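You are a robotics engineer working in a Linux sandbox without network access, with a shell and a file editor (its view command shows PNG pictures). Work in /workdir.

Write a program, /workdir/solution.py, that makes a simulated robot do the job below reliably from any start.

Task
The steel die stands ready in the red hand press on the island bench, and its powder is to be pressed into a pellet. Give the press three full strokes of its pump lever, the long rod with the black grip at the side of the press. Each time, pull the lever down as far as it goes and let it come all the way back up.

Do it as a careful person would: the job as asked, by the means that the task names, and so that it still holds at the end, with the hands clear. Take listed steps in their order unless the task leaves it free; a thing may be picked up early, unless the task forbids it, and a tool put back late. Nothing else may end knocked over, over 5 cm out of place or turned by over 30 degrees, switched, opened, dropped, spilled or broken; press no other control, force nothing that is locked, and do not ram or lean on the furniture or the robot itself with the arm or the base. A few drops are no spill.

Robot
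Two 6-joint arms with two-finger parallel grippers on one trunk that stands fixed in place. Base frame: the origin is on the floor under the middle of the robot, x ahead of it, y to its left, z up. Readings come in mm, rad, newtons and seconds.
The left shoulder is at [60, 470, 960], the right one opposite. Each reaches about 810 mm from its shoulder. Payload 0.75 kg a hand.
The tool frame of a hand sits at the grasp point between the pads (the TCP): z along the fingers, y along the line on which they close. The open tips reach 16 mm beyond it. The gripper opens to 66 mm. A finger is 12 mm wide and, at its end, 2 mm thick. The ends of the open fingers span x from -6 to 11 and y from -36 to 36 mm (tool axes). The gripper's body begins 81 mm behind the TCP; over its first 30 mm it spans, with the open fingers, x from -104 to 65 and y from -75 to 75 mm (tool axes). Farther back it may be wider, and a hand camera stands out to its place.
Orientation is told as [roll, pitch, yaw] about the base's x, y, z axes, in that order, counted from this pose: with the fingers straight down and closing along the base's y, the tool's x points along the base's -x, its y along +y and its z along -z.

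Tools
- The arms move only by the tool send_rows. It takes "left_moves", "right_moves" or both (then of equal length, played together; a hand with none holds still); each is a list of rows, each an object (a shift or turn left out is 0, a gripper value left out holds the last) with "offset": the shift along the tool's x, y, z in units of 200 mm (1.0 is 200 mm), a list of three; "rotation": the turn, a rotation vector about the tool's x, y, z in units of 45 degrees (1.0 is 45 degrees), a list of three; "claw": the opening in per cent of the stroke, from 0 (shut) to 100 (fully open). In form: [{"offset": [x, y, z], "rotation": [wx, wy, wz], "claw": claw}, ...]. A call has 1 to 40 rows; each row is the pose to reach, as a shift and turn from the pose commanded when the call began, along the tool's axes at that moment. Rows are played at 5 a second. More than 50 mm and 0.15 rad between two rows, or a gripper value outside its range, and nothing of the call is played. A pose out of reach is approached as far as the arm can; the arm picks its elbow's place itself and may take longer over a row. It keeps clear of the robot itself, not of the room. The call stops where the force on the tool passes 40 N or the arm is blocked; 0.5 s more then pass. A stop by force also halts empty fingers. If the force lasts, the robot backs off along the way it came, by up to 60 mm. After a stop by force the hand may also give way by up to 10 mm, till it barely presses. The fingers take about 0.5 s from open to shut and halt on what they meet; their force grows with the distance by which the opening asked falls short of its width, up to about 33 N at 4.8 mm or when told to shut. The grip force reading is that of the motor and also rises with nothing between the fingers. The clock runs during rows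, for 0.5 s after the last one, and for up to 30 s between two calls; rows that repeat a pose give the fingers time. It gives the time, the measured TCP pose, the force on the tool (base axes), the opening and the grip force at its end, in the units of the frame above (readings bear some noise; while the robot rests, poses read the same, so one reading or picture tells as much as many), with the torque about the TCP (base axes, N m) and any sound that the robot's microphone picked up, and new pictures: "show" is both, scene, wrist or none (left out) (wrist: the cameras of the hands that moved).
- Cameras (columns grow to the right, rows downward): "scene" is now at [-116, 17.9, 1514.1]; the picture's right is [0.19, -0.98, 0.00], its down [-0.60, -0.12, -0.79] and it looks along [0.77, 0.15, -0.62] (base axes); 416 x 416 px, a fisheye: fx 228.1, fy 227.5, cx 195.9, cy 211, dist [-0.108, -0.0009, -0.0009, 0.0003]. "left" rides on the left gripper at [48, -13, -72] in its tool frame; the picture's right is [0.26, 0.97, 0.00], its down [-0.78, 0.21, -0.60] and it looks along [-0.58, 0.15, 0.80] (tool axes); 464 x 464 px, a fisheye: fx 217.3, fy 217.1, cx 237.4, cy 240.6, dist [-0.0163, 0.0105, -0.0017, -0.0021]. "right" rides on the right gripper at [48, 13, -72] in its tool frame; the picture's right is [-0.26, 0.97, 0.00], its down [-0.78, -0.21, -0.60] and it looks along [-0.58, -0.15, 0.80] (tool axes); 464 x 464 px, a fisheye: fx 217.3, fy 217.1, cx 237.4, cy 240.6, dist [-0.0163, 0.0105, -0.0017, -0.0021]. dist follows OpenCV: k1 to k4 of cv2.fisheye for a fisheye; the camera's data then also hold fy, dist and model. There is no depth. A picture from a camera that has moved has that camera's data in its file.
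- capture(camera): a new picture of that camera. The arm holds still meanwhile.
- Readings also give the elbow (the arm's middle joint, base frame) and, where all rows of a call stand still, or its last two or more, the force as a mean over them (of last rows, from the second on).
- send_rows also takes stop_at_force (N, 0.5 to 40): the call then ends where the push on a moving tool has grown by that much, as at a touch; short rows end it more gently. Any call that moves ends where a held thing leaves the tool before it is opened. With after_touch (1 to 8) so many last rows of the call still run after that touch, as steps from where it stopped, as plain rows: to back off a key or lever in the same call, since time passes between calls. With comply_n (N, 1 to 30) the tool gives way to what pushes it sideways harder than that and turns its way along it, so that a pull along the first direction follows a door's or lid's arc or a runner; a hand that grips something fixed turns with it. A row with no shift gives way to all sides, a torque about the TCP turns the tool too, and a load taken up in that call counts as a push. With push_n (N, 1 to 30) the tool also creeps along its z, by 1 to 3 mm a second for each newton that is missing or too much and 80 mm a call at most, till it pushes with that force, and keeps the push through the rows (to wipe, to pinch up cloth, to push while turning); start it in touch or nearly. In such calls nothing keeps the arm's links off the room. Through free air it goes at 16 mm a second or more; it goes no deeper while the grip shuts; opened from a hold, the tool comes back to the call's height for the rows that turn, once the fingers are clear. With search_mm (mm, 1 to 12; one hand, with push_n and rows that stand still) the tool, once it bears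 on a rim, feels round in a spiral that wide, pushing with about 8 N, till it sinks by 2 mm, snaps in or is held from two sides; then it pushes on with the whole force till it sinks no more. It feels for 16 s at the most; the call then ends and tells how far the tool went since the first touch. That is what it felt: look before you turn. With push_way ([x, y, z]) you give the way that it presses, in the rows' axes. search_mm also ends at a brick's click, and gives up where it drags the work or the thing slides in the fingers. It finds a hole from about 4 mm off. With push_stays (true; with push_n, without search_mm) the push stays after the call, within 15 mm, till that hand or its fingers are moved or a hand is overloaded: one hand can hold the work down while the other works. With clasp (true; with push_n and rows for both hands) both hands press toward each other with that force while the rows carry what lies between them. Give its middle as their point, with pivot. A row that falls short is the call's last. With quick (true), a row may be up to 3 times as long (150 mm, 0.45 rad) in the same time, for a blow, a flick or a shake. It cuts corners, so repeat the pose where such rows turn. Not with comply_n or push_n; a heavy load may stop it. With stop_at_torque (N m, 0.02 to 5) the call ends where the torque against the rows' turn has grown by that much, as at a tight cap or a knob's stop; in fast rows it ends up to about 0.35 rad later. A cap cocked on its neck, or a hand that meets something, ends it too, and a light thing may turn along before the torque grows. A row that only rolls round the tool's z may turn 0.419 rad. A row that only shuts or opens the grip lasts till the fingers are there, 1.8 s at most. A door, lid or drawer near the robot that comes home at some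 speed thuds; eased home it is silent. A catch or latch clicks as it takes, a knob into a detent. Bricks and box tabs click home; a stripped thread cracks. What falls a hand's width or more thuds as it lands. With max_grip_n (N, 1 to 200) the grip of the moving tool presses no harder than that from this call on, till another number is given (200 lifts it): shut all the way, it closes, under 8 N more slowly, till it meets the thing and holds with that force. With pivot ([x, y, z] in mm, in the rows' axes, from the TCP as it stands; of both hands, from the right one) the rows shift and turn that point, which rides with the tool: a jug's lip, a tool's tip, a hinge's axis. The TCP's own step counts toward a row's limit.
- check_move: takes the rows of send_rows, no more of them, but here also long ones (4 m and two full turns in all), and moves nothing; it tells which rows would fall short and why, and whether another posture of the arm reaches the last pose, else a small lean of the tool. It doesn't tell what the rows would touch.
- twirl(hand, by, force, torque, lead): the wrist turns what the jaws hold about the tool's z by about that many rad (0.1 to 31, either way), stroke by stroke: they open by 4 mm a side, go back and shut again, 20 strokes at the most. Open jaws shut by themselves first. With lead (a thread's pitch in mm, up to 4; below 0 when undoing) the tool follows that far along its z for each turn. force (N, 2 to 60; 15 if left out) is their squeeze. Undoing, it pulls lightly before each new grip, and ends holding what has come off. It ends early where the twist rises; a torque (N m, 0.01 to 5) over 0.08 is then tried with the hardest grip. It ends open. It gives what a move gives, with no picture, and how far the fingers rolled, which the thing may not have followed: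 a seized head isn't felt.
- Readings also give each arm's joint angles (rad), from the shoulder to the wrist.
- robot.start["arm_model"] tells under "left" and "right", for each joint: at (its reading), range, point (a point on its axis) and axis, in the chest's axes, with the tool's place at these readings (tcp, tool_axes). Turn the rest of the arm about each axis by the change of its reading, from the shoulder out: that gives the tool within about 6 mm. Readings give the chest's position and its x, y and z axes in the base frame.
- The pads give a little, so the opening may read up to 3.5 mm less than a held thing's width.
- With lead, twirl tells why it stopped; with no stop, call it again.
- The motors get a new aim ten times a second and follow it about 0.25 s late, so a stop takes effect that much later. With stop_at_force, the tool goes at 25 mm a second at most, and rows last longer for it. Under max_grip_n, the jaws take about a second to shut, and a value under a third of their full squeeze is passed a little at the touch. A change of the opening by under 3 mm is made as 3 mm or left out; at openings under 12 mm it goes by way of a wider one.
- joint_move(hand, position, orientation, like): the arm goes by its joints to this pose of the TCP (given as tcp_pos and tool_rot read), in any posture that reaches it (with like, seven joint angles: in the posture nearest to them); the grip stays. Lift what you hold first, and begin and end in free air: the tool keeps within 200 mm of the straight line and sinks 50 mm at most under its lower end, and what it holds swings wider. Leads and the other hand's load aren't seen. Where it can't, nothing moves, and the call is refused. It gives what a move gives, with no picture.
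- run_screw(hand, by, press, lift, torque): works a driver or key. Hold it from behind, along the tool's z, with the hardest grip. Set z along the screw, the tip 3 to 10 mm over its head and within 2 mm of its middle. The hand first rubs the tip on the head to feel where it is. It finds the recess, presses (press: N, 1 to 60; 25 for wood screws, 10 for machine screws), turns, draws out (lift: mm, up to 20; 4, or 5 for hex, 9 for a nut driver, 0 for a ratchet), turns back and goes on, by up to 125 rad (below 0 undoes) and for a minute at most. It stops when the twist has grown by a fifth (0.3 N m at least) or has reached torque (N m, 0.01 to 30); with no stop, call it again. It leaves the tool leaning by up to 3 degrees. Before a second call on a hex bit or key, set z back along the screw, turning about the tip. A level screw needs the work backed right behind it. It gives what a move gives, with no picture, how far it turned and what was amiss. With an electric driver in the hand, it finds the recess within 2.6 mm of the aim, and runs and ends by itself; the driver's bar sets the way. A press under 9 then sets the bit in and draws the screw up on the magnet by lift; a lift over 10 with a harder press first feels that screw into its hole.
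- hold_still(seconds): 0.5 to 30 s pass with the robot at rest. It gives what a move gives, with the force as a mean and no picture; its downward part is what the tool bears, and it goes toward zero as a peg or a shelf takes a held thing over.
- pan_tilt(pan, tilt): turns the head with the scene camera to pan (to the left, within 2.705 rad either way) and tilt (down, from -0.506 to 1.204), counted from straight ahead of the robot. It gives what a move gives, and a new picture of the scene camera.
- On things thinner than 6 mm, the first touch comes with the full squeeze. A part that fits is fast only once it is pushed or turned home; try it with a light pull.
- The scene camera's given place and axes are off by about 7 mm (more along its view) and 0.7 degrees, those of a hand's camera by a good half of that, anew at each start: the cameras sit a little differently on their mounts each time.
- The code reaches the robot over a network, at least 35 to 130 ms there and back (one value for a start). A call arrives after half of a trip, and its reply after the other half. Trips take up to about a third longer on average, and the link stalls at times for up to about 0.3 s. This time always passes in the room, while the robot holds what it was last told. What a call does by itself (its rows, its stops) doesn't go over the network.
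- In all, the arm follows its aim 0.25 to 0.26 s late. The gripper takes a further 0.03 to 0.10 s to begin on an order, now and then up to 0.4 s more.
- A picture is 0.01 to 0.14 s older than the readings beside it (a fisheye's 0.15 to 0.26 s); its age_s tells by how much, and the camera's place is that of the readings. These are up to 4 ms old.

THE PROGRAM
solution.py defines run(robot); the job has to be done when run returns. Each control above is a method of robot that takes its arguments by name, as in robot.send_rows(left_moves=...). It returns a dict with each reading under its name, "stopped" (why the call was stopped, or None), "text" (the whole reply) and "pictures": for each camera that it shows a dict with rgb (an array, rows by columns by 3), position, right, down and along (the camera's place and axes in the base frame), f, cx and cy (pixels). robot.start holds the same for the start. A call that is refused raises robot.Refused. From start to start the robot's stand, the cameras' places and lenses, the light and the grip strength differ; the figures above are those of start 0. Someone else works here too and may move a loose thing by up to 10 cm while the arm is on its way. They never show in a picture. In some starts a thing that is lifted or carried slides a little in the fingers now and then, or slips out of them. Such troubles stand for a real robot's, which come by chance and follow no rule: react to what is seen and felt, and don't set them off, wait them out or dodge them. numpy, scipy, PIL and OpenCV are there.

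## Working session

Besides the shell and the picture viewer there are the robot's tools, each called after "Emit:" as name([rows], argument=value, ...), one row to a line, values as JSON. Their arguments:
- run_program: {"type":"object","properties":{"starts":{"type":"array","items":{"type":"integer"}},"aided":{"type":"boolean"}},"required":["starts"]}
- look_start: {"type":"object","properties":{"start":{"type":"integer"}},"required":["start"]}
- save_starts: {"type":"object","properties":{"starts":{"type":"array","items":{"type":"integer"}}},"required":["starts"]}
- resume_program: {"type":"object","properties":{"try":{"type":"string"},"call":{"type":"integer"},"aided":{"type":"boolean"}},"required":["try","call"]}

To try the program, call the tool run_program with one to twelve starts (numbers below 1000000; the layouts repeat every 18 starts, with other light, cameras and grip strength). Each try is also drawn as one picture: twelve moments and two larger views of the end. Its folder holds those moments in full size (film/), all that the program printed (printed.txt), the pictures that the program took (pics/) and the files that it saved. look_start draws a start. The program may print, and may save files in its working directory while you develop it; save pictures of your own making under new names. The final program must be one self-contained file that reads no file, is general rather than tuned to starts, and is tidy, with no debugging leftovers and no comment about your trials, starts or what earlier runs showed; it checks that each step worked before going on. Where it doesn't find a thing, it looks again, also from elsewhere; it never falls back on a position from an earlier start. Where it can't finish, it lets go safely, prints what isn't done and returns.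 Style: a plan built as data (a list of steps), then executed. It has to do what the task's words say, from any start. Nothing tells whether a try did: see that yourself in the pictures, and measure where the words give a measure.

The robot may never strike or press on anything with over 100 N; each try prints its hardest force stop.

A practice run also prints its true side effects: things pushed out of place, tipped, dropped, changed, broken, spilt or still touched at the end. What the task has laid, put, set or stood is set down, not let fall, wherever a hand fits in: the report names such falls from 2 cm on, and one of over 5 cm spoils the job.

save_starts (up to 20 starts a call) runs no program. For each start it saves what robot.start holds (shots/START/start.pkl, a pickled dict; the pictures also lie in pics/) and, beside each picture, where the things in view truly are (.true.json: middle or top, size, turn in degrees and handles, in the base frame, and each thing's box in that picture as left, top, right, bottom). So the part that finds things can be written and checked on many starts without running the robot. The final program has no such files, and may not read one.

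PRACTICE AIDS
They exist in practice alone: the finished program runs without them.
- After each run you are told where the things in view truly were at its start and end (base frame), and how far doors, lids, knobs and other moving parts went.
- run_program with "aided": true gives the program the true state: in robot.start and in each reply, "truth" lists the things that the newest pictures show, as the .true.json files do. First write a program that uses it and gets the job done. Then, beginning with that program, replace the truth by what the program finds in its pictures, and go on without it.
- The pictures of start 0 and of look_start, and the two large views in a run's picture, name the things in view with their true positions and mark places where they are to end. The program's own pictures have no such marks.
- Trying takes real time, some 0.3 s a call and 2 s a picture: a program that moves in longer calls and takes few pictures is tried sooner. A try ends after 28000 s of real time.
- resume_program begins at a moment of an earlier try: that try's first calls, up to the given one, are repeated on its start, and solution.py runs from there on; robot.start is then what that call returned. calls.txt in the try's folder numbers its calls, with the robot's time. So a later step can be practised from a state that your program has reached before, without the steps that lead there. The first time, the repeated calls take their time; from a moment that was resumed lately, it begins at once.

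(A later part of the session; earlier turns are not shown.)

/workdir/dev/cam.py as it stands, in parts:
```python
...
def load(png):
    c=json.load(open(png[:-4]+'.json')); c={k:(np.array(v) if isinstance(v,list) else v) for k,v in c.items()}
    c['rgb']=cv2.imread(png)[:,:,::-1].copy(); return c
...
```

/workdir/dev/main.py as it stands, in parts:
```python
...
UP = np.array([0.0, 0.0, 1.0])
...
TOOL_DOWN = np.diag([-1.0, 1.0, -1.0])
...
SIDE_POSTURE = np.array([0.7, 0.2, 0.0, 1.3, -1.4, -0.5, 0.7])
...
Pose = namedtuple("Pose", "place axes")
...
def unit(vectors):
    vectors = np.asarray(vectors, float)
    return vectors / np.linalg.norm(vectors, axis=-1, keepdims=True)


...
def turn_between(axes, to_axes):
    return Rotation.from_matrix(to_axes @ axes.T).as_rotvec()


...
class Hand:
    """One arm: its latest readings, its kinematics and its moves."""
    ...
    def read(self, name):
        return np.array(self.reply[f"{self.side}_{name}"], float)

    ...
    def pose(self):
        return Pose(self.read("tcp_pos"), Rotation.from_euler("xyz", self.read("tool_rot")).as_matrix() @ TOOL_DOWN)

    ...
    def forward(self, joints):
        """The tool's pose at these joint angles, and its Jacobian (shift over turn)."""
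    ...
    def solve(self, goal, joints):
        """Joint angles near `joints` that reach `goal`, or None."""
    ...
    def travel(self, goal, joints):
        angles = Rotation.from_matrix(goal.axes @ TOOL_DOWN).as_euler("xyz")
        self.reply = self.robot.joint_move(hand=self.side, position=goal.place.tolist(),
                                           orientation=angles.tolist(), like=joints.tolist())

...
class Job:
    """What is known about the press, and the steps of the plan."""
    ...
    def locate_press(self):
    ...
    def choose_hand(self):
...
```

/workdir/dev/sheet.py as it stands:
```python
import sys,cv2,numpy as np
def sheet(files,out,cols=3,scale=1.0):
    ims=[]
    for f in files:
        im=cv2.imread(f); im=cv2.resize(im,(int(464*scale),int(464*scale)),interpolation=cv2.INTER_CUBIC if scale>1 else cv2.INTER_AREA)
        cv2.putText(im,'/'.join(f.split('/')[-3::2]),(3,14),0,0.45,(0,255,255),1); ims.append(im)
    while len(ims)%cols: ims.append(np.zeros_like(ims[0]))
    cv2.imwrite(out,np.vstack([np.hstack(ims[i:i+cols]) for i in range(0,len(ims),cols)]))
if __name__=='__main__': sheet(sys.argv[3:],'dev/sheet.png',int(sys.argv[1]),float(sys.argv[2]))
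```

View /workdir/runs/007_start2/film.png

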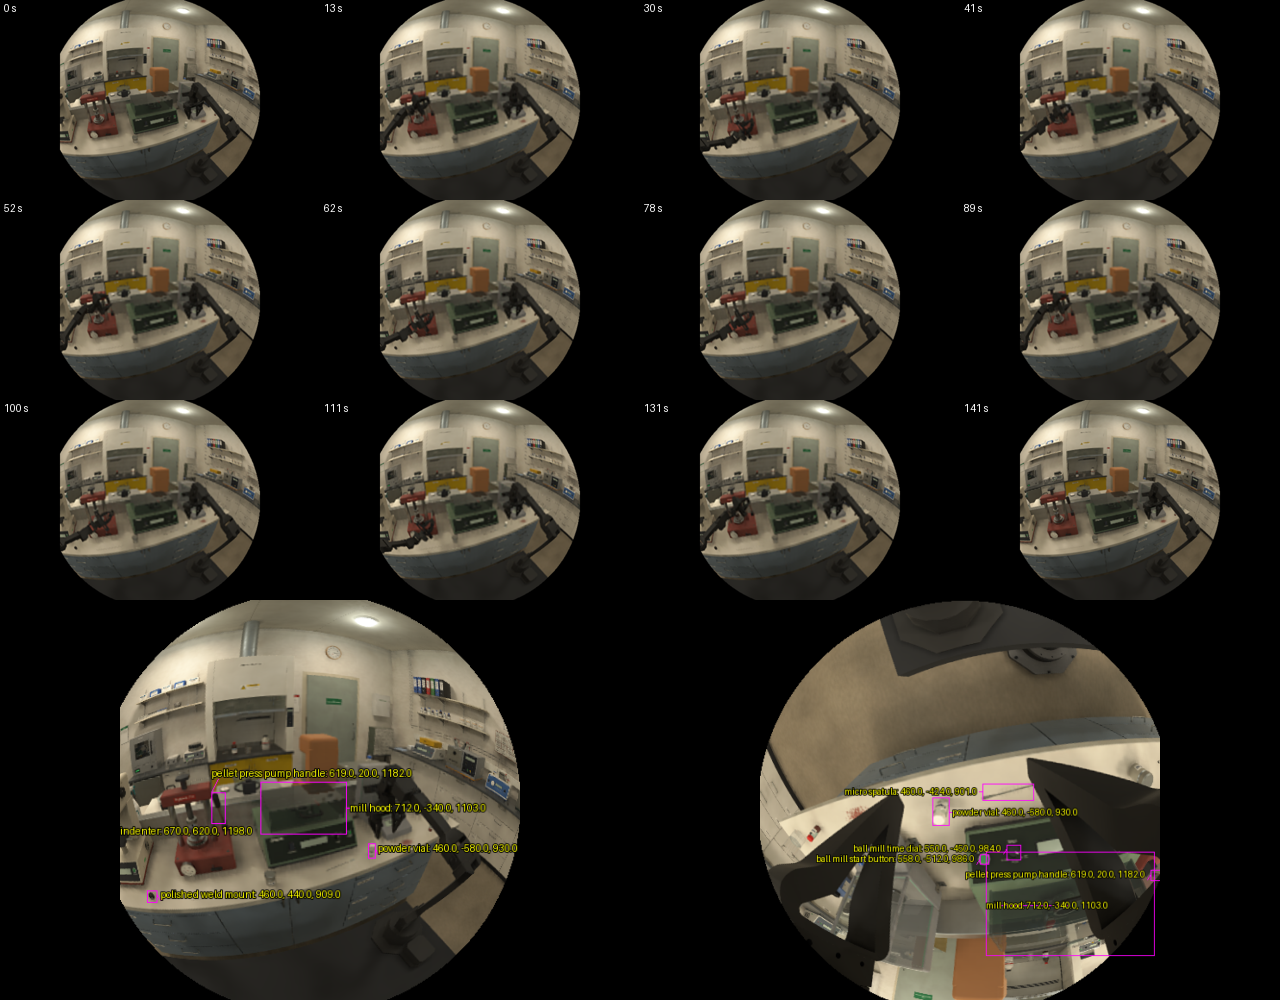

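```bash
cd /workdir && python3 dev/sheet.py 4 0.9 runs/007_start2/pics/0{04,06,08,10,55,97,99}_left.png runs/007_start2/pics/146_left.png; sed -n 120,140p runs/007_start2/printed.txt | cut -c1-330
```

```text
  d -0.8 ang   2.2 adv -0.79 true 4.1 Ft  -9.2 Fp  9.2 w 21.1 T [-0.8  0.2 -0.5] 
  d -0.8 ang   1.4 adv -0.79 true 3.1 Ft -12.6 Fp  9.7 w 21.1 T [-0.8  0.3 -0.7] 
  d -0.8 ang   0.7 adv -0.61 true 2.3 Ft -12.5 Fp  7.3 w 21.1 T [-0.8  0.1 -0.6] 
  d -0.8 ang  -0.3 adv -1.00 true 1.2 Ft -13.2 Fp  7.9 w 21.1 T [-0.7  0.3 -0.8] 
  d -0.8 ang  -1.1 adv -0.80 true 0.3 Ft -18.3 Fp  3.9 w 21.1 T [-0.2  0.7 -0.3] 
  d -0.8 ang  -1.3 adv -0.22 true -0.0 Ft -30.3 Fp 11.6 w 21.1 T [-0.5  0.5 -0. ] 
   fit [ 568.3   43.6 1234.3] [-69.9   2.2  71.5] 0.97
  see True miss [ -3.1 -17.7   0.5] F 5 q [0.59, 0.44, 0.0, 1.06, -1.35, -0.35, 0.66] true -0.0 

SUM dn ang 27.7 true 30.0 lvl 17 end 28 maxF 30 stops 0 | up ang -0.0 true -0.0 end 13 maxF 30 stops 2
SUM dn ang 27.6 true 30.0 lvl 17 end 34 maxF 37 stops 0 | up ang 0.0 true -0.0 end -31 maxF 37 stops 0
SUM dn ang 26.9 true 30.0 lvl 19 end 31 maxF 33 stops 1 | up ang -1.3 true -0.0 end -30 maxF 32 stops 0
SUM air max 26 shares [83, 29, 99, 100, 100, 100, 100, 93, 88, 97]
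```

View /workdir/dev/sheet.png

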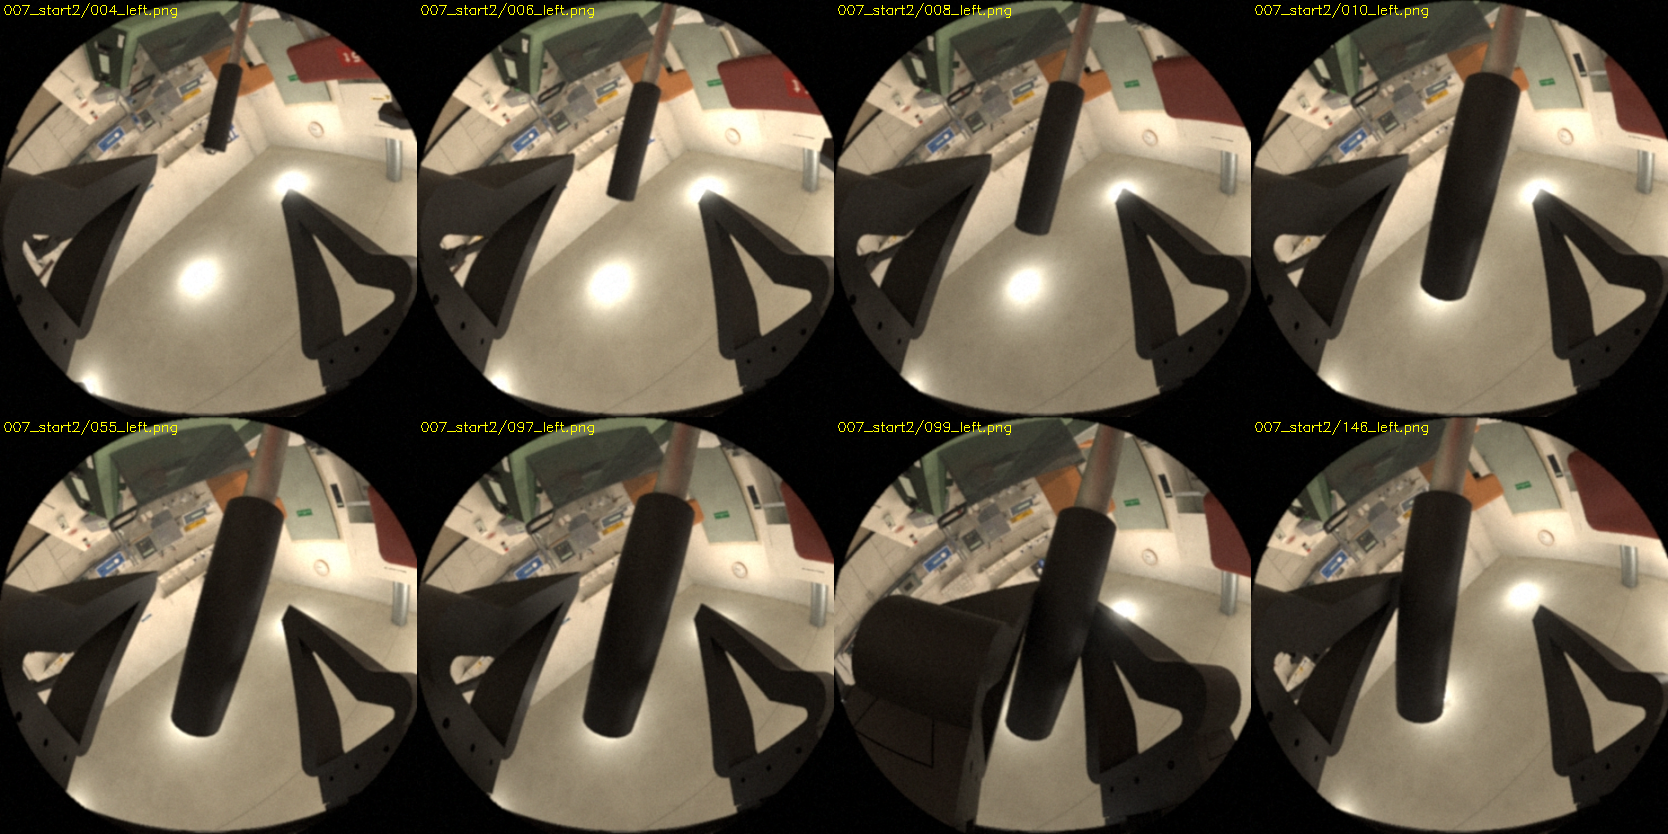

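```bash
cd /workdir && cat > dev/exp_gate.py <<'EOF'

np.set_printoptions(precision=2,suppress=True,linewidth=220)
def run(robot):
    j=Job(robot); j.locate_press(); j.choose_hand(); h=j.hand
    print('range',h.model['range'].tolist())
    for off,up in ((110,0),(80,0),(55,0),(110,40),(110,-40),(30,0),(0,0)):
        g=Pose(j.post.place-off*j.press.axes[:,0]+up*UP,j.post.axes); q=h.solve(g,SIDE_POSTURE)
        place,axes=h.pose
        r=robot.check_move(left_moves=[{"offset": (axes.T @ (g.place - place) / 200).tolist(),"rotation": (axes.T @ turn_between(axes, g.axes) / (np.pi / 4)).tolist()}])
        print(off,up,g.place,q,r['text'][:400])
        try:
            h.travel(g,q); print('  OK',h.pose.place,h.read('joint angles'),h.reply['clock'])
            h.travel(*h.rest); print('  back',h.pose.place,h.read('joint angles'),h.reply['clock'])
        except robot.Refused as e: print('  refused',e)
        if off==55: pass
EOF
cat dev/main.py dev/exp_gate.py > solution.py
```

```text
(no output)
```

Emit:
run_program(starts=[3], aided=true)

```text
start 3: the program ran to its end; ended at 2 s after 14 calls; force stops 0; side effects: none; picture: runs/008_start3/film.png
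truly, at the start (base frame, mm): pellet press pump handle middle [519.0, 70.0, 1182.0], turned to -0.0 degrees (shut 0.0, open 30.0); ball mill start button middle [458.0, -462.0, 986.0], slid to -0.0 (shut 0.0, open 3.0); ball mill time dial middle [450.0, -400.0, 984.0], turned to -0.0 degrees (shut 0.0, open 100.0); powder vial middle [360.0, -530.0, 930.0], turned -90.0 degrees; polished weld mount middle [360.0, 490.0, 909.0], turned -90.0 degrees; hardness tester start button middle [460.0, 585.0, 978.0], slid to -0.0 (shut 0.0, open 3.0); micro spatula middle [360.0, -374.0, 901.0], turned -84.0 degrees; indenter middle [570.0, 670.0, 1198.0], slid to 0.0 (shut 0.0, open 62.0); ball mill power switch middle [456.0, -190.0, 987.0], turned to -7.0 degrees (shut -7.0, open 7.0); mill hood middle [612.0, -290.0, 1103.0], turned to -0.0 degrees (shut 0.0, open 80.0); hardness tester load dial middle [640.0, 585.0, 1290.0], turned to 0.0 degrees (shut 0.0, open 120.0); stirring rod middle [340.0, 150.0, 903.0], turned -88.0 degrees; pellet die middle [600.0, 210.0, 1056.0], turned 90.0 degrees; pellet press ram middle [600.0, 210.0, 1016.0], slid to -0.0 (shut 0.0, open 12.0); pellet press release valve middle [456.0, 138.0, 945.0], turned to -0.0 degrees (shut 0.0, open 90.0); lab balance tare button middle [476.0, -830.0, 961.0], slid to -0.0 (shut 0.0, open 2.0)
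truly, at the end (base frame, mm): pellet press pump handle middle [519.0, 70.0, 1182.0], turned to -0.0 degrees (shut 0.0, open 30.0); ball mill start button middle [458.0, -462.0, 986.0], slid to -0.0 (shut 0.0, open 3.0); ball mill time dial middle [450.0, -400.0, 984.0], turned to -0.0 degrees (shut 0.0, open 100.0); powder vial middle [360.0, -530.0, 930.0], turned -90.0 degrees; polished weld mount middle [360.0, 490.0, 909.0], turned -90.0 degrees; hardness tester start button middle [460.0, 585.0, 978.0], slid to -0.0 (shut 0.0, open 3.0); micro spatula middle [360.0, -374.0, 901.0], turned -84.0 degrees; indenter middle [570.0, 670.0, 1198.0], slid to 0.0 (shut 0.0, open 62.0); ball mill power switch middle [456.0, -190.0, 987.0], turned to -7.0 degrees (shut -7.0, open 7.0); mill hood middle [612.0, -290.0, 1103.0], turned to -0.0 degrees (shut 0.0, open 80.0); hardness tester load dial middle [640.0, 585.0, 1290.0], turned to 0.0 degrees (shut 0.0, open 120.0); stirring rod middle [340.0, 150.0, 903.0], turned -88.0 degrees; pellet die middle [600.0, 210.0, 1056.0], turned 90.0 degrees; pellet press ram middle [600.0, 210.0, 1016.0], slid to -0.0 (shut 0.0, open 12.0); pellet press release valve middle [456.0, 138.0, 945.0], turned to -0.0 degrees (shut 0.0, open 90.0); lab balance tare button middle [476.0, -830.0, 961.0], slid to -0.0 (shut 0.0, open 2.0)
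truly, parts that move: pellet press pump handle turns from 0 (shut) to 30 (open) degrees: -0 at the start, -0 to -0 on the way, -0 at the end; ball mill start button slides from 0 (shut) to 3 (open) mm: -0 at the start, -0 to -0 on the way, -0 at the end; ball mill time dial turns from 0 (shut) to 100 (open) degrees: -0 at the start, -0 to -0 on the way, -0 at the end; hardness tester start button slides from 0 (shut) to 3 (open) mm: -0 at the start, -0 to -0 on the way, -0 at the end; indenter slides from 0 (shut) to 62 (open) mm: 0 at the start, 0 to 0 on the way, 0 at the end; ball mill power switch turns from -7 (shut) to 7 (open) degrees: -7 at the start, -7 to -7 on the way, -7 at the end; mill hood turns from 0 (shut) to 80 (open) degrees: -0 at the start, -0 to -0 on the way, -0 at the end; hardness tester load dial turns from 0 (shut) to 120 (open) degrees: 0 at the start, 0 to 0 on the way, 0 at the end
range [[-3.05433, 3.05433], [-1.81514, 1.22173], [0.0, 0.0], [0.03491, 3.10669], [-3.05433, 3.05433], [-1.8326, 2.19911], [-3.05433, 3.05433]]
110 0 [ 271.48  194.8  1223.43] [ 0.79 -0.69  0.    2.39 -0.64 -0.37 -0.05] left hand would fall short: row 1 (row 1: the arm can't take that pose from this posture; short by 34.0 mm and 0.279 rad; another posture of the arm reaches the last pose)
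  refused it found no way there; nothing moved
80 0 [ 301.48  194.81 1223.37] [ 0.67 -0.6   0.    2.35 -0.79 -0.48  0.1 ] every row is in reach
  refused it found no way there; nothing moved
55 0 [ 326.48  194.81 1223.33] [ 0.59 -0.53  0.    2.3  -0.86 -0.56  0.16] every row is in reach
  refused it found no way there; nothing moved
110 40 [ 271.48  194.8  1263.43] [ 0.79 -0.7   0.    2.26 -0.92 -0.27  0.24] left hand would fall short: row 1 (row 1: the arm can't take that pose from this posture; short by 28.0 mm and 0.209 rad; another posture of the arm reaches the last pose)
  refused it found no way there; nothing moved
110 -40 [ 271.48  194.8  1183.43] [ 0.79 -0.66  0.    2.51 -0.47 -0.51 -0.24] left hand would fall short: row 1 (row 1: the arm can't take that pose from this posture; short by 45.0 mm and 0.367 rad; another posture of the arm reaches the last pose)
  refused it found no way there; nothing moved
30 0 [ 351.48  194.82 1223.29] [ 0.52 -0.45  0.    2.24 -0.91 -0.62  0.2 ] every row is in reach
  refused it found no way there; nothing moved
0 0 [ 381.48  194.82 1223.24] [ 0.46 -0.35  0.    2.17 -0.95 -0.68  0.24] every row is in reach
  refused it found no way there; nothing moved
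```

```bash
cd /workdir && cat > dev/t_path.py <<'EOF'
import sys,pickle,json,time,glob,os; sys.path.insert(0,'dev')
import main as M, numpy as np
np.set_printoptions(precision=2,suppress=True,linewidth=200)
class Rb: pass
for s in (3,0,2):
    r=Rb(); r.start=pickle.load(open(f'shots/{s}/start.pkl','rb')); j=M.Job(r); t=time.time()
    j.locate_press(); j.choose_hand()
    for post in (j.gate,j.post):
        q=j.hand.solve(post,M.SIDE_POSTURE)
        print(s,j.press.place,post.place,q)
        q0=j.hand.rest[1]
        P=np.array([j.hand.forward(q0+(q-q0)*k)[0].place for k in np.linspace(0,1,11)])
        print(P.round().tolist())
        d=M.unit(P[-1]-P[0]); print('dev',np.linalg.norm(np.cross(P-P[0],d),axis=1).max(), np.linalg.norm(P-(P[0]+np.linspace(0,1,11)[:,None]*(P[-1]-P[0])),axis=1).max())
print({k:np.array(v).round(2).tolist() for k,v in j.hand.model.items()})
EOF
python3 dev/t_path.py; cat runs/008_start3/calls.txt | cut -c1-330 | head; cat runs/007_start2/calls.txt | cut -c1-330 | head -3
```

```text
3 [ 677.11   80.67 1034.45] [ 271.48  194.8  1223.43] [ 0.79 -0.69  0.    2.39 -0.64 -0.37 -0.05]
[[300.0, 470.0, 1158.0], [330.0, 462.0, 1147.0], [357.0, 449.0, 1142.0], [381.0, 430.0, 1144.0], [399.0, 404.0, 1151.0], [408.0, 372.0, 1162.0], [406.0, 336.0, 1176.0], [392.0, 296.0, 1191.0], [365.0, 257.0, 1204.0], [324.0, 222.0, 1216.0], [271.0, 195.0, 1224.0]]
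dev 120.38891966728353 131.65265756023345
3 [ 677.11   80.67 1034.45] [ 381.48  194.82 1223.24] [ 0.46 -0.35  0.    2.17 -0.95 -0.68  0.24]
[[300.0, 470.0, 1158.0], [345.0, 476.0, 1147.0], [388.0, 477.0, 1144.0], [427.0, 471.0, 1150.0], [459.0, 453.0, 1163.0], [482.0, 425.0, 1179.0], [494.0, 385.0, 1196.0], [490.0, 338.0, 1211.0], [470.0, 287.0, 1221.0], [433.0, 237.0, 1225.0], [381.0, 195.0, 1223.0]]
dev 162.07468787394376 169.45512113975204
0 [ 688.74   70.89 1041.33] [ 283.84  192.7  1246.89] [ 0.72 -0.67  0.    2.22 -1.46 -0.31  0.75]
[[301.0, 470.0, 1158.0], [332.0, 479.0, 1153.0], [363.0, 483.0, 1159.0], [392.0, 479.0, 1174.0], [415.0, 462.0, 1196.0], [429.0, 432.0, 1221.0], [432.0, 390.0, 1244.0], [418.0, 339.0, 1262.0], [389.0, 285.0, 1269.0], [343.0, 234.0, 1265.0], [284.0, 193.0, 1247.0]]
dev 148.33460973311983 171.32252215266493
0 [ 688.74   70.89 1041.33] [ 393.83  191.11 1246.72] [ 0.44 -0.34  0.    2.   -1.36 -0.6   0.63]
[[301.0, 470.0, 1158.0], [346.0, 484.0, 1153.0], [390.0, 494.0, 1159.0], [431.0, 494.0, 1175.0], [465.0, 480.0, 1199.0], [490.0, 452.0, 1224.0], [502.0, 409.0, 1248.0], [500.0, 355.0, 1265.0], [481.0, 297.0, 1271.0], [445.0, 239.0, 1265.0], [394.0, 191.0, 1247.0]]
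dev 179.54112388404135 188.54644815009323
2 [ 783.31   19.06 1050.01] [ 376.8   137.41 1254.39] [ 0.66 -0.3   0.    1.94 -1.26 -0.38  0.53]
[[300.0, 470.0, 1158.0], [343.0, 476.0, 1152.0], [385.0, 477.0, 1156.0], [424.0, 468.0, 1168.0], [457.0, 446.0, 1187.0], [481.0, 412.0, 1210.0], [493.0, 365.0, 1232.0], [490.0, 309.0, 1250.0], [469.0, 248.0, 1261.0], [431.0, 189.0, 1263.0], [377.0, 138.0, 1254.0]]
dev 167.56998186940967 179.3416178326432
2 [ 783.31   19.06 1050.01] [ 486.8   136.87 1254.47] [ 0.47  0.01  0.    1.61 -1.39 -0.56  0.67]
[[300.0, 470.0, 1158.0], [356.0, 484.0, 1155.0], [410.0, 491.0, 1163.0], [461.0, 488.0, 1181.0], [505.0, 470.0, 1206.0], [540.0, 437.0, 1233.0], [562.0, 388.0, 1258.0], [568.0, 328.0, 1275.0], [558.0, 261.0, 1281.0], [530.0, 195.0, 1274.0], [487.0, 137.0, 1254.0]]
dev 196.4894027627388 199.91936747604052
1 0.7 s check_move
2 0.9 s check_move
3 1.1 s check_move
4 1.3 s check_move
5 1.5 s check_move
6 1.7 s check_move
7 1.9 s check_move
1 4.3 s joint_move
2 6.2 s send_rows
3 6.3 s captureTraceback (most recent call last):
  File "/workdir/dev/t_path.py", line 15, in <module>
    print({k:np.array(v).round(2).tolist() for k,v in j.hand.model.items()})
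             ~~~~~~~~~~~~~~~~~^^^
numpy._core._exceptions._UFuncOutputCastingError: Cannot cast ufunc 'multiply' output from dtype('float64') to dtype('bool') with casting rule 'same_kind'
```

```bash
cd /workdir && cat > dev/exp_gate.py <<'EOF'

np.set_printoptions(precision=2,suppress=True,linewidth=220)
def run(robot):
    j=Job(robot); j.locate_press(); j.choose_hand(); h=j.hand
    def attempt(q,like=True):
        q=np.array(q,float); g=h.forward(q)[0]
        try:
            if like: h.travel(g,q)
            else:
                h.reply=robot.joint_move(hand='left',position=g.place.tolist(),orientation=Rotation.from_matrix(g.axes @ TOOL_DOWN).as_euler("xyz").tolist())
            print(q,g.place,'OK',h.pose.place,h.read('joint angles'),h.reply['clock'])
            h.travel(*h.rest); print('     back',h.read('joint angles'),h.reply['clock'])
        except robot.Refused as e: print(q,g.place,'refused',e)
    attempt([0.66,-0.3,0,1.94,-1.26,-0.38,0.53])
    attempt([0.72,-0.67,0,2.22,-1.46,-0.31,0.75])
    attempt([0.66,-0.55,0,2.0,-1.26,-0.38,0.53])
    attempt([0.66,-0.55,0,2.2,-1.26,-0.38,0.53])
    attempt([0.66,-0.55,0,2.2,-1.26,-0.6,0.53])
    attempt([0.66,-0.55,0,2.2,-0.8,-0.38,0.1])
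    attempt([0.66,-0.55,0,2.0,-0.8,-0.38,0.1])
    attempt([0.59,-0.53,0,2.3,-0.86,-0.56,0.16],like=False)
EOF
cat dev/main.py dev/exp_gate.py > solution.py
```

```text
(no output)
```

Emit:
run_program(starts=[3], aided=true)

```text
start 3: the program ran to its end; ended at 28 s after 12 calls; force stops 0; side effects: none; picture: runs/009_start3/film.png
truly, at the start (base frame, mm): pellet press pump handle middle [519.0, 70.0, 1182.0], turned to -0.0 degrees (shut 0.0, open 30.0); ball mill start button middle [458.0, -462.0, 986.0], slid to -0.0 (shut 0.0, open 3.0); ball mill time dial middle [450.0, -400.0, 984.0], turned to -0.0 degrees (shut 0.0, open 100.0); powder vial middle [360.0, -530.0, 930.0], turned -90.0 degrees; polished weld mount middle [360.0, 490.0, 909.0], turned -90.0 degrees; hardness tester start button middle [460.0, 585.0, 978.0], slid to -0.0 (shut 0.0, open 3.0); micro spatula middle [360.0, -374.0, 901.0], turned -84.0 degrees; indenter middle [570.0, 670.0, 1198.0], slid to 0.0 (shut 0.0, open 62.0); ball mill power switch middle [456.0, -190.0, 987.0], turned to -7.0 degrees (shut -7.0, open 7.0); mill hood middle [612.0, -290.0, 1103.0], turned to -0.0 degrees (shut 0.0, open 80.0); hardness tester load dial middle [640.0, 585.0, 1290.0], turned to 0.0 degrees (shut 0.0, open 120.0); stirring rod middle [340.0, 150.0, 903.0], turned -88.0 degrees; pellet die middle [600.0, 210.0, 1056.0], turned 90.0 degrees; pellet press ram middle [600.0, 210.0, 1016.0], slid to -0.0 (shut 0.0, open 12.0); pellet press release valve middle [456.0, 138.0, 945.0], turned to -0.0 degrees (shut 0.0, open 90.0); lab balance tare button middle [476.0, -830.0, 961.0], slid to -0.0 (shut 0.0, open 2.0)
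truly, at the end (base frame, mm): pellet press pump handle middle [519.0, 70.0, 1182.0], turned to -0.0 degrees (shut 0.0, open 30.0); ball mill start button middle [458.0, -462.0, 986.0], slid to -0.0 (shut 0.0, open 3.0); ball mill time dial middle [450.0, -400.0, 984.0], turned to -0.0 degrees (shut 0.0, open 100.0); powder vial middle [360.0, -530.0, 930.0], turned -90.0 degrees; polished weld mount middle [360.0, 490.0, 909.0], turned -90.0 degrees; hardness tester start button middle [460.0, 585.0, 978.0], slid to -0.0 (shut 0.0, open 3.0); micro spatula middle [360.0, -374.0, 901.0], turned -84.0 degrees; indenter middle [570.0, 670.0, 1198.0], slid to 0.0 (shut 0.0, open 62.0); ball mill power switch middle [456.0, -190.0, 987.0], turned to -7.0 degrees (shut -7.0, open 7.0); mill hood middle [612.0, -290.0, 1103.0], turned to -0.0 degrees (shut 0.0, open 80.0); hardness tester load dial middle [640.0, 585.0, 1290.0], turned to 0.0 degrees (shut 0.0, open 120.0); stirring rod middle [340.0, 150.0, 903.0], turned -88.0 degrees; pellet die middle [600.0, 210.0, 1056.0], turned 90.0 degrees; pellet press ram middle [600.0, 210.0, 1016.0], slid to -0.0 (shut 0.0, open 12.0); pellet press release valve middle [456.0, 138.0, 945.0], turned to -0.0 degrees (shut 0.0, open 90.0); lab balance tare button middle [476.0, -830.0, 961.0], slid to -0.0 (shut 0.0, open 2.0)
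truly, parts that move: pellet press pump handle turns from 0 (shut) to 30 (open) degrees: -0 at the start, -0 to -0 on the way, -0 at the end; ball mill start button slides from 0 (shut) to 3 (open) mm: -0 at the start, -0 to -0 on the way, -0 at the end; ball mill time dial turns from 0 (shut) to 100 (open) degrees: -0 at the start, -0 to -0 on the way, -0 at the end; hardness tester start button slides from 0 (shut) to 3 (open) mm: -0 at the start, -0 to -0 on the way, -0 at the end; indenter slides from 0 (shut) to 62 (open) mm: 0 at the start, 0 to 0 on the way, 0 at the end; ball mill power switch turns from -7 (shut) to 7 (open) degrees: -7 at the start, -7 to -7 on the way, -7 at the end; mill hood turns from 0 (shut) to 80 (open) degrees: -0 at the start, -0 to -0 on the way, -0 at the end; hardness tester load dial turns from 0 (shut) to 120 (open) degrees: 0 at the start, 0 to 0 on the way, 0 at the end
[ 0.66 -0.3   0.    1.94 -1.26 -0.38  0.53] [ 375.31  135.91 1253.26] OK [ 383.4  131.5 1238.7] [ 0.66 -0.27  0.    1.94 -1.25 -0.37  0.52] 4.2
     back [ 0.   -0.34  0.    1.6  -0.01  1.89  0.  ] 7.5
[ 0.72 -0.67  0.    2.22 -1.46 -0.31  0.75] [ 283.27  193.53 1249.08] OK [ 289.7  191.1 1242.3] [ 0.72 -0.65  0.    2.22 -1.47 -0.31  0.76] 10.8
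     back [ 0.   -0.34  0.    1.6  -0.01  1.89 -0.01] 14.1
[ 0.66 -0.55  0.    2.   -1.26 -0.38  0.53] [ 311.36  185.55 1327.89] refused it found no way there; nothing moved
[ 0.66 -0.55  0.    2.2  -1.26 -0.38  0.53] [ 316.53  181.54 1231.09] OK [ 323.3  179.2 1221.8] [ 0.66 -0.53  0.    2.2  -1.24 -0.37  0.51] 17.5
     back [ 0.   -0.34  0.    1.6  -0.01  1.89  0.  ] 20.8
[ 0.66 -0.55  0.    2.2  -1.26 -0.6   0.53] [ 278.42  164.5  1244.51] OK [ 285.2  160.8 1235.8] [ 0.66 -0.53  0.    2.2  -1.26 -0.58  0.53] 24.4
     back [ 0.   -0.34  0.    1.6  -0.    1.9  -0.01] 28.0
[ 0.66 -0.55  0.    2.2  -0.8  -0.38  0.1 ] [ 329.01  193.86 1259.96] refused it found no way there; nothing moved
[ 0.66 -0.55  0.    2.   -0.8  -0.38  0.1 ] [ 319.27  201.42 1356.63] refused it found no way there; nothing moved
[ 0.59 -0.53  0.    2.3  -0.86 -0.56  0.16] [ 325.31  195.54 1223.98] refused it found no way there; nothing moved
```

```bash
cd /workdir && cat > dev/t_path.py <<'EOF'
import sys,pickle,json,time,glob,os; sys.path.insert(0,'dev')
import main as M, numpy as np
np.set_printoptions(precision=2,suppress=True,linewidth=200)
class Rb: pass
r=Rb(); r.start=pickle.load(open(f'shots/3/start.pkl','rb')); h=M.Hand(r,'left')
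q0=h.rest[1]
cases=[(1,[0.66,-0.3,0,1.94,-1.26,-0.38,0.53]),(1,[0.72,-0.67,0,2.22,-1.46,-0.31,0.75]),(0,[0.66,-0.55,0,2.0,-1.26,-0.38,0.53]),(1,[0.66,-0.55,0,2.2,-1.26,-0.38,0.53]),(1,[0.66,-0.55,0,2.2,-1.26,-0.6,0.53]),(0,[0.66,-0.55,0,2.2,-0.8,-0.38,0.1]),(0,[0.66,-0.55,0,2.0,-0.8,-0.38,0.1]),(0,[0.59,-0.53,0,2.3,-0.86,-0.56,0.16]),(0,[0.79,-0.69,0.,2.39,-0.64,-0.37,-0.05]),(0,[0.46,-0.35,0.,2.17,-0.95,-0.68,0.24])]
for ok,q in cases:
    q=np.array(q); out=[]
    for qq in (q,q+[0,0,0,0,np.pi,-2*q[5],-np.pi]):
        ps=[h.forward(q0+(qq-q0)*k)[0] for k in np.linspace(0,1,21)]
        P=np.array([p.place for p in ps]); d=M.unit(P[-1]-P[0])
        out.append('dev %.0f sink %.0f rise %.0f maxx %.0f'%(np.linalg.norm(np.cross(P-P[0],d),axis=1).max(),min(P[0,2],P[-1,2])-P[:,2].min(),P[:,2].max()-max(P[0,2],P[-1,2]),P[:,0].max()))
    print(ok,q,P[-1],'z',ps[-1].axes[:,2],'x',ps[-1].axes[:,0],'rpy',M.Rotation.from_matrix(ps[-1].axes@M.TOOL_DOWN).as_euler('xyz'),out)
for k,v in r.start['arm_model']['left'].items(): print(k,v)
EOF
python3 dev/t_path.py
```

```text
1 [ 0.66 -0.3   0.    1.94 -1.26 -0.38  0.53] [ 375.35  135.88 1253.25] z [ 0.52 -0.85  0.05] x [ 0.59  0.31 -0.75] rpy [ 1.65 -0.84 -2.65] ['dev 169 sink 6 rise 9 maxx 493', 'dev 40 sink 7 rise 9 maxx 375']
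1 [ 0.72 -0.67  0.    2.22 -1.46 -0.31  0.75] [ 283.31  193.5  1249.08] z [ 0.51 -0.86  0.05] x [ 0.59  0.31 -0.75] rpy [ 1.65 -0.85 -2.66] ['dev 149 sink 5 rise 22 maxx 432', 'dev 51 sink 6 rise 7 maxx 321']
0 [ 0.66 -0.55  0.    2.   -1.26 -0.38  0.53] [ 311.41  185.51 1327.89] z [ 0.5  -0.84  0.23] x [ 0.69  0.23 -0.68] rpy [ 1.88 -0.75 -2.82] ['dev 158 sink 2 rise 4 maxx 452', 'dev 68 sink 2 rise 1 maxx 329']
1 [ 0.66 -0.55  0.    2.2  -1.26 -0.38  0.53] [ 316.57  181.5  1231.08] z [ 0.52 -0.85  0.04] x [ 0.58  0.32 -0.75] rpy [ 1.63 -0.85 -2.64] ['dev 151 sink 8 rise 13 maxx 451', 'dev 40 sink 9 rise 14 maxx 324']
1 [ 0.66 -0.55  0.    2.2  -1.26 -0.6   0.53] [ 278.48  164.44 1244.51] z [ 0.33 -0.94  0.11] x [ 0.66  0.15 -0.74] rpy [ 1.73 -0.83 -2.92] ['dev 170 sink 7 rise 18 maxx 457', 'dev 49 sink 10 rise 3 maxx 314']
0 [ 0.66 -0.55  0.    2.2  -0.8  -0.38  0.1 ] [ 329.05  193.83 1259.95] z [ 0.58 -0.79  0.18] x [ 0.61  0.28 -0.74] rpy [ 1.85 -0.84 -2.72] ['dev 133 sink 10 rise 0 maxx 444', 'dev 46 sink 6 rise 29 maxx 329']
0 [ 0.66 -0.55  0.    2.   -0.8  -0.38  0.1 ] [ 319.31  201.38 1356.64] z [ 0.54 -0.76  0.37] x [ 0.72  0.19 -0.67] rpy [ 2.09 -0.73 -2.88] ['dev 140 sink 2 rise 0 maxx 446', 'dev 78 sink 2 rise 10 maxx 323']
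0 [ 0.59 -0.53  0.    2.3  -0.86 -0.56  0.16] [ 325.37  195.48 1223.98] z [ 0.52 -0.83  0.17] x [ 0.61  0.23 -0.76] rpy [ 1.84 -0.86 -2.79] ['dev 145 sink 15 rise 0 maxx 454', 'dev 39 sink 11 rise 24 maxx 325']
0 [ 0.79 -0.69  0.    2.39 -0.64 -0.37 -0.05] [ 271.76  194.89 1224.11] z [ 0.52 -0.84  0.17] x [ 0.61  0.23 -0.76] rpy [ 1.83 -0.86 -2.78] ['dev 121 sink 16 rise 0 maxx 409', 'dev 47 sink 8 rise 51 maxx 309']
0 [ 0.46 -0.35  0.    2.17 -0.95 -0.68  0.24] [ 383.98  195.42 1220.77] z [ 0.53 -0.83  0.16] x [ 0.6   0.23 -0.76] rpy [ 1.83 -0.87 -2.77] ['dev 163 sink 14 rise 2 maxx 494', 'dev 49 sink 14 rise 15 maxx 384']
at [-0.00175, -0.33737, 0.0, 1.58476, 0.0007, 1.90066, -0.00367]
range [[-3.05433, 3.05433], [-1.81514, 1.22173], [0.0, 0.0], [0.03491, 3.10669], [-3.05433, 3.05433], [-1.8326, 2.19911], [-3.05433, 3.05433]]
point [[60.0, 470.0, -48.0], [60.0, 470.0, 0.0], [60.0, 470.0, 0.0], [16.9, 469.9, 302.8], [206.5, 470.3, 366.4], [301.3, 470.4, 398.1], [300.7, 470.4, 293.4]]
axis [[0.0, 0.0, -1.0], [-0.0017, 1.0, 0.0], [0.0, 0.0, 0.0], [-0.0017, 1.0, 0.0], [-0.9482, -0.0016, -0.3178], [-0.0015, 1.0, -0.0006], [0.0065, 0.0006, 1.0]]
slides [False, False, False, False, False, False, False]
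tcp [300.1, 470.3, 198.4]
tool_axes [[-1.0, 0.0014, 0.0057], [0.0014, 1.0, -0.0006], [-0.0057, -0.0006, -1.0]]
```

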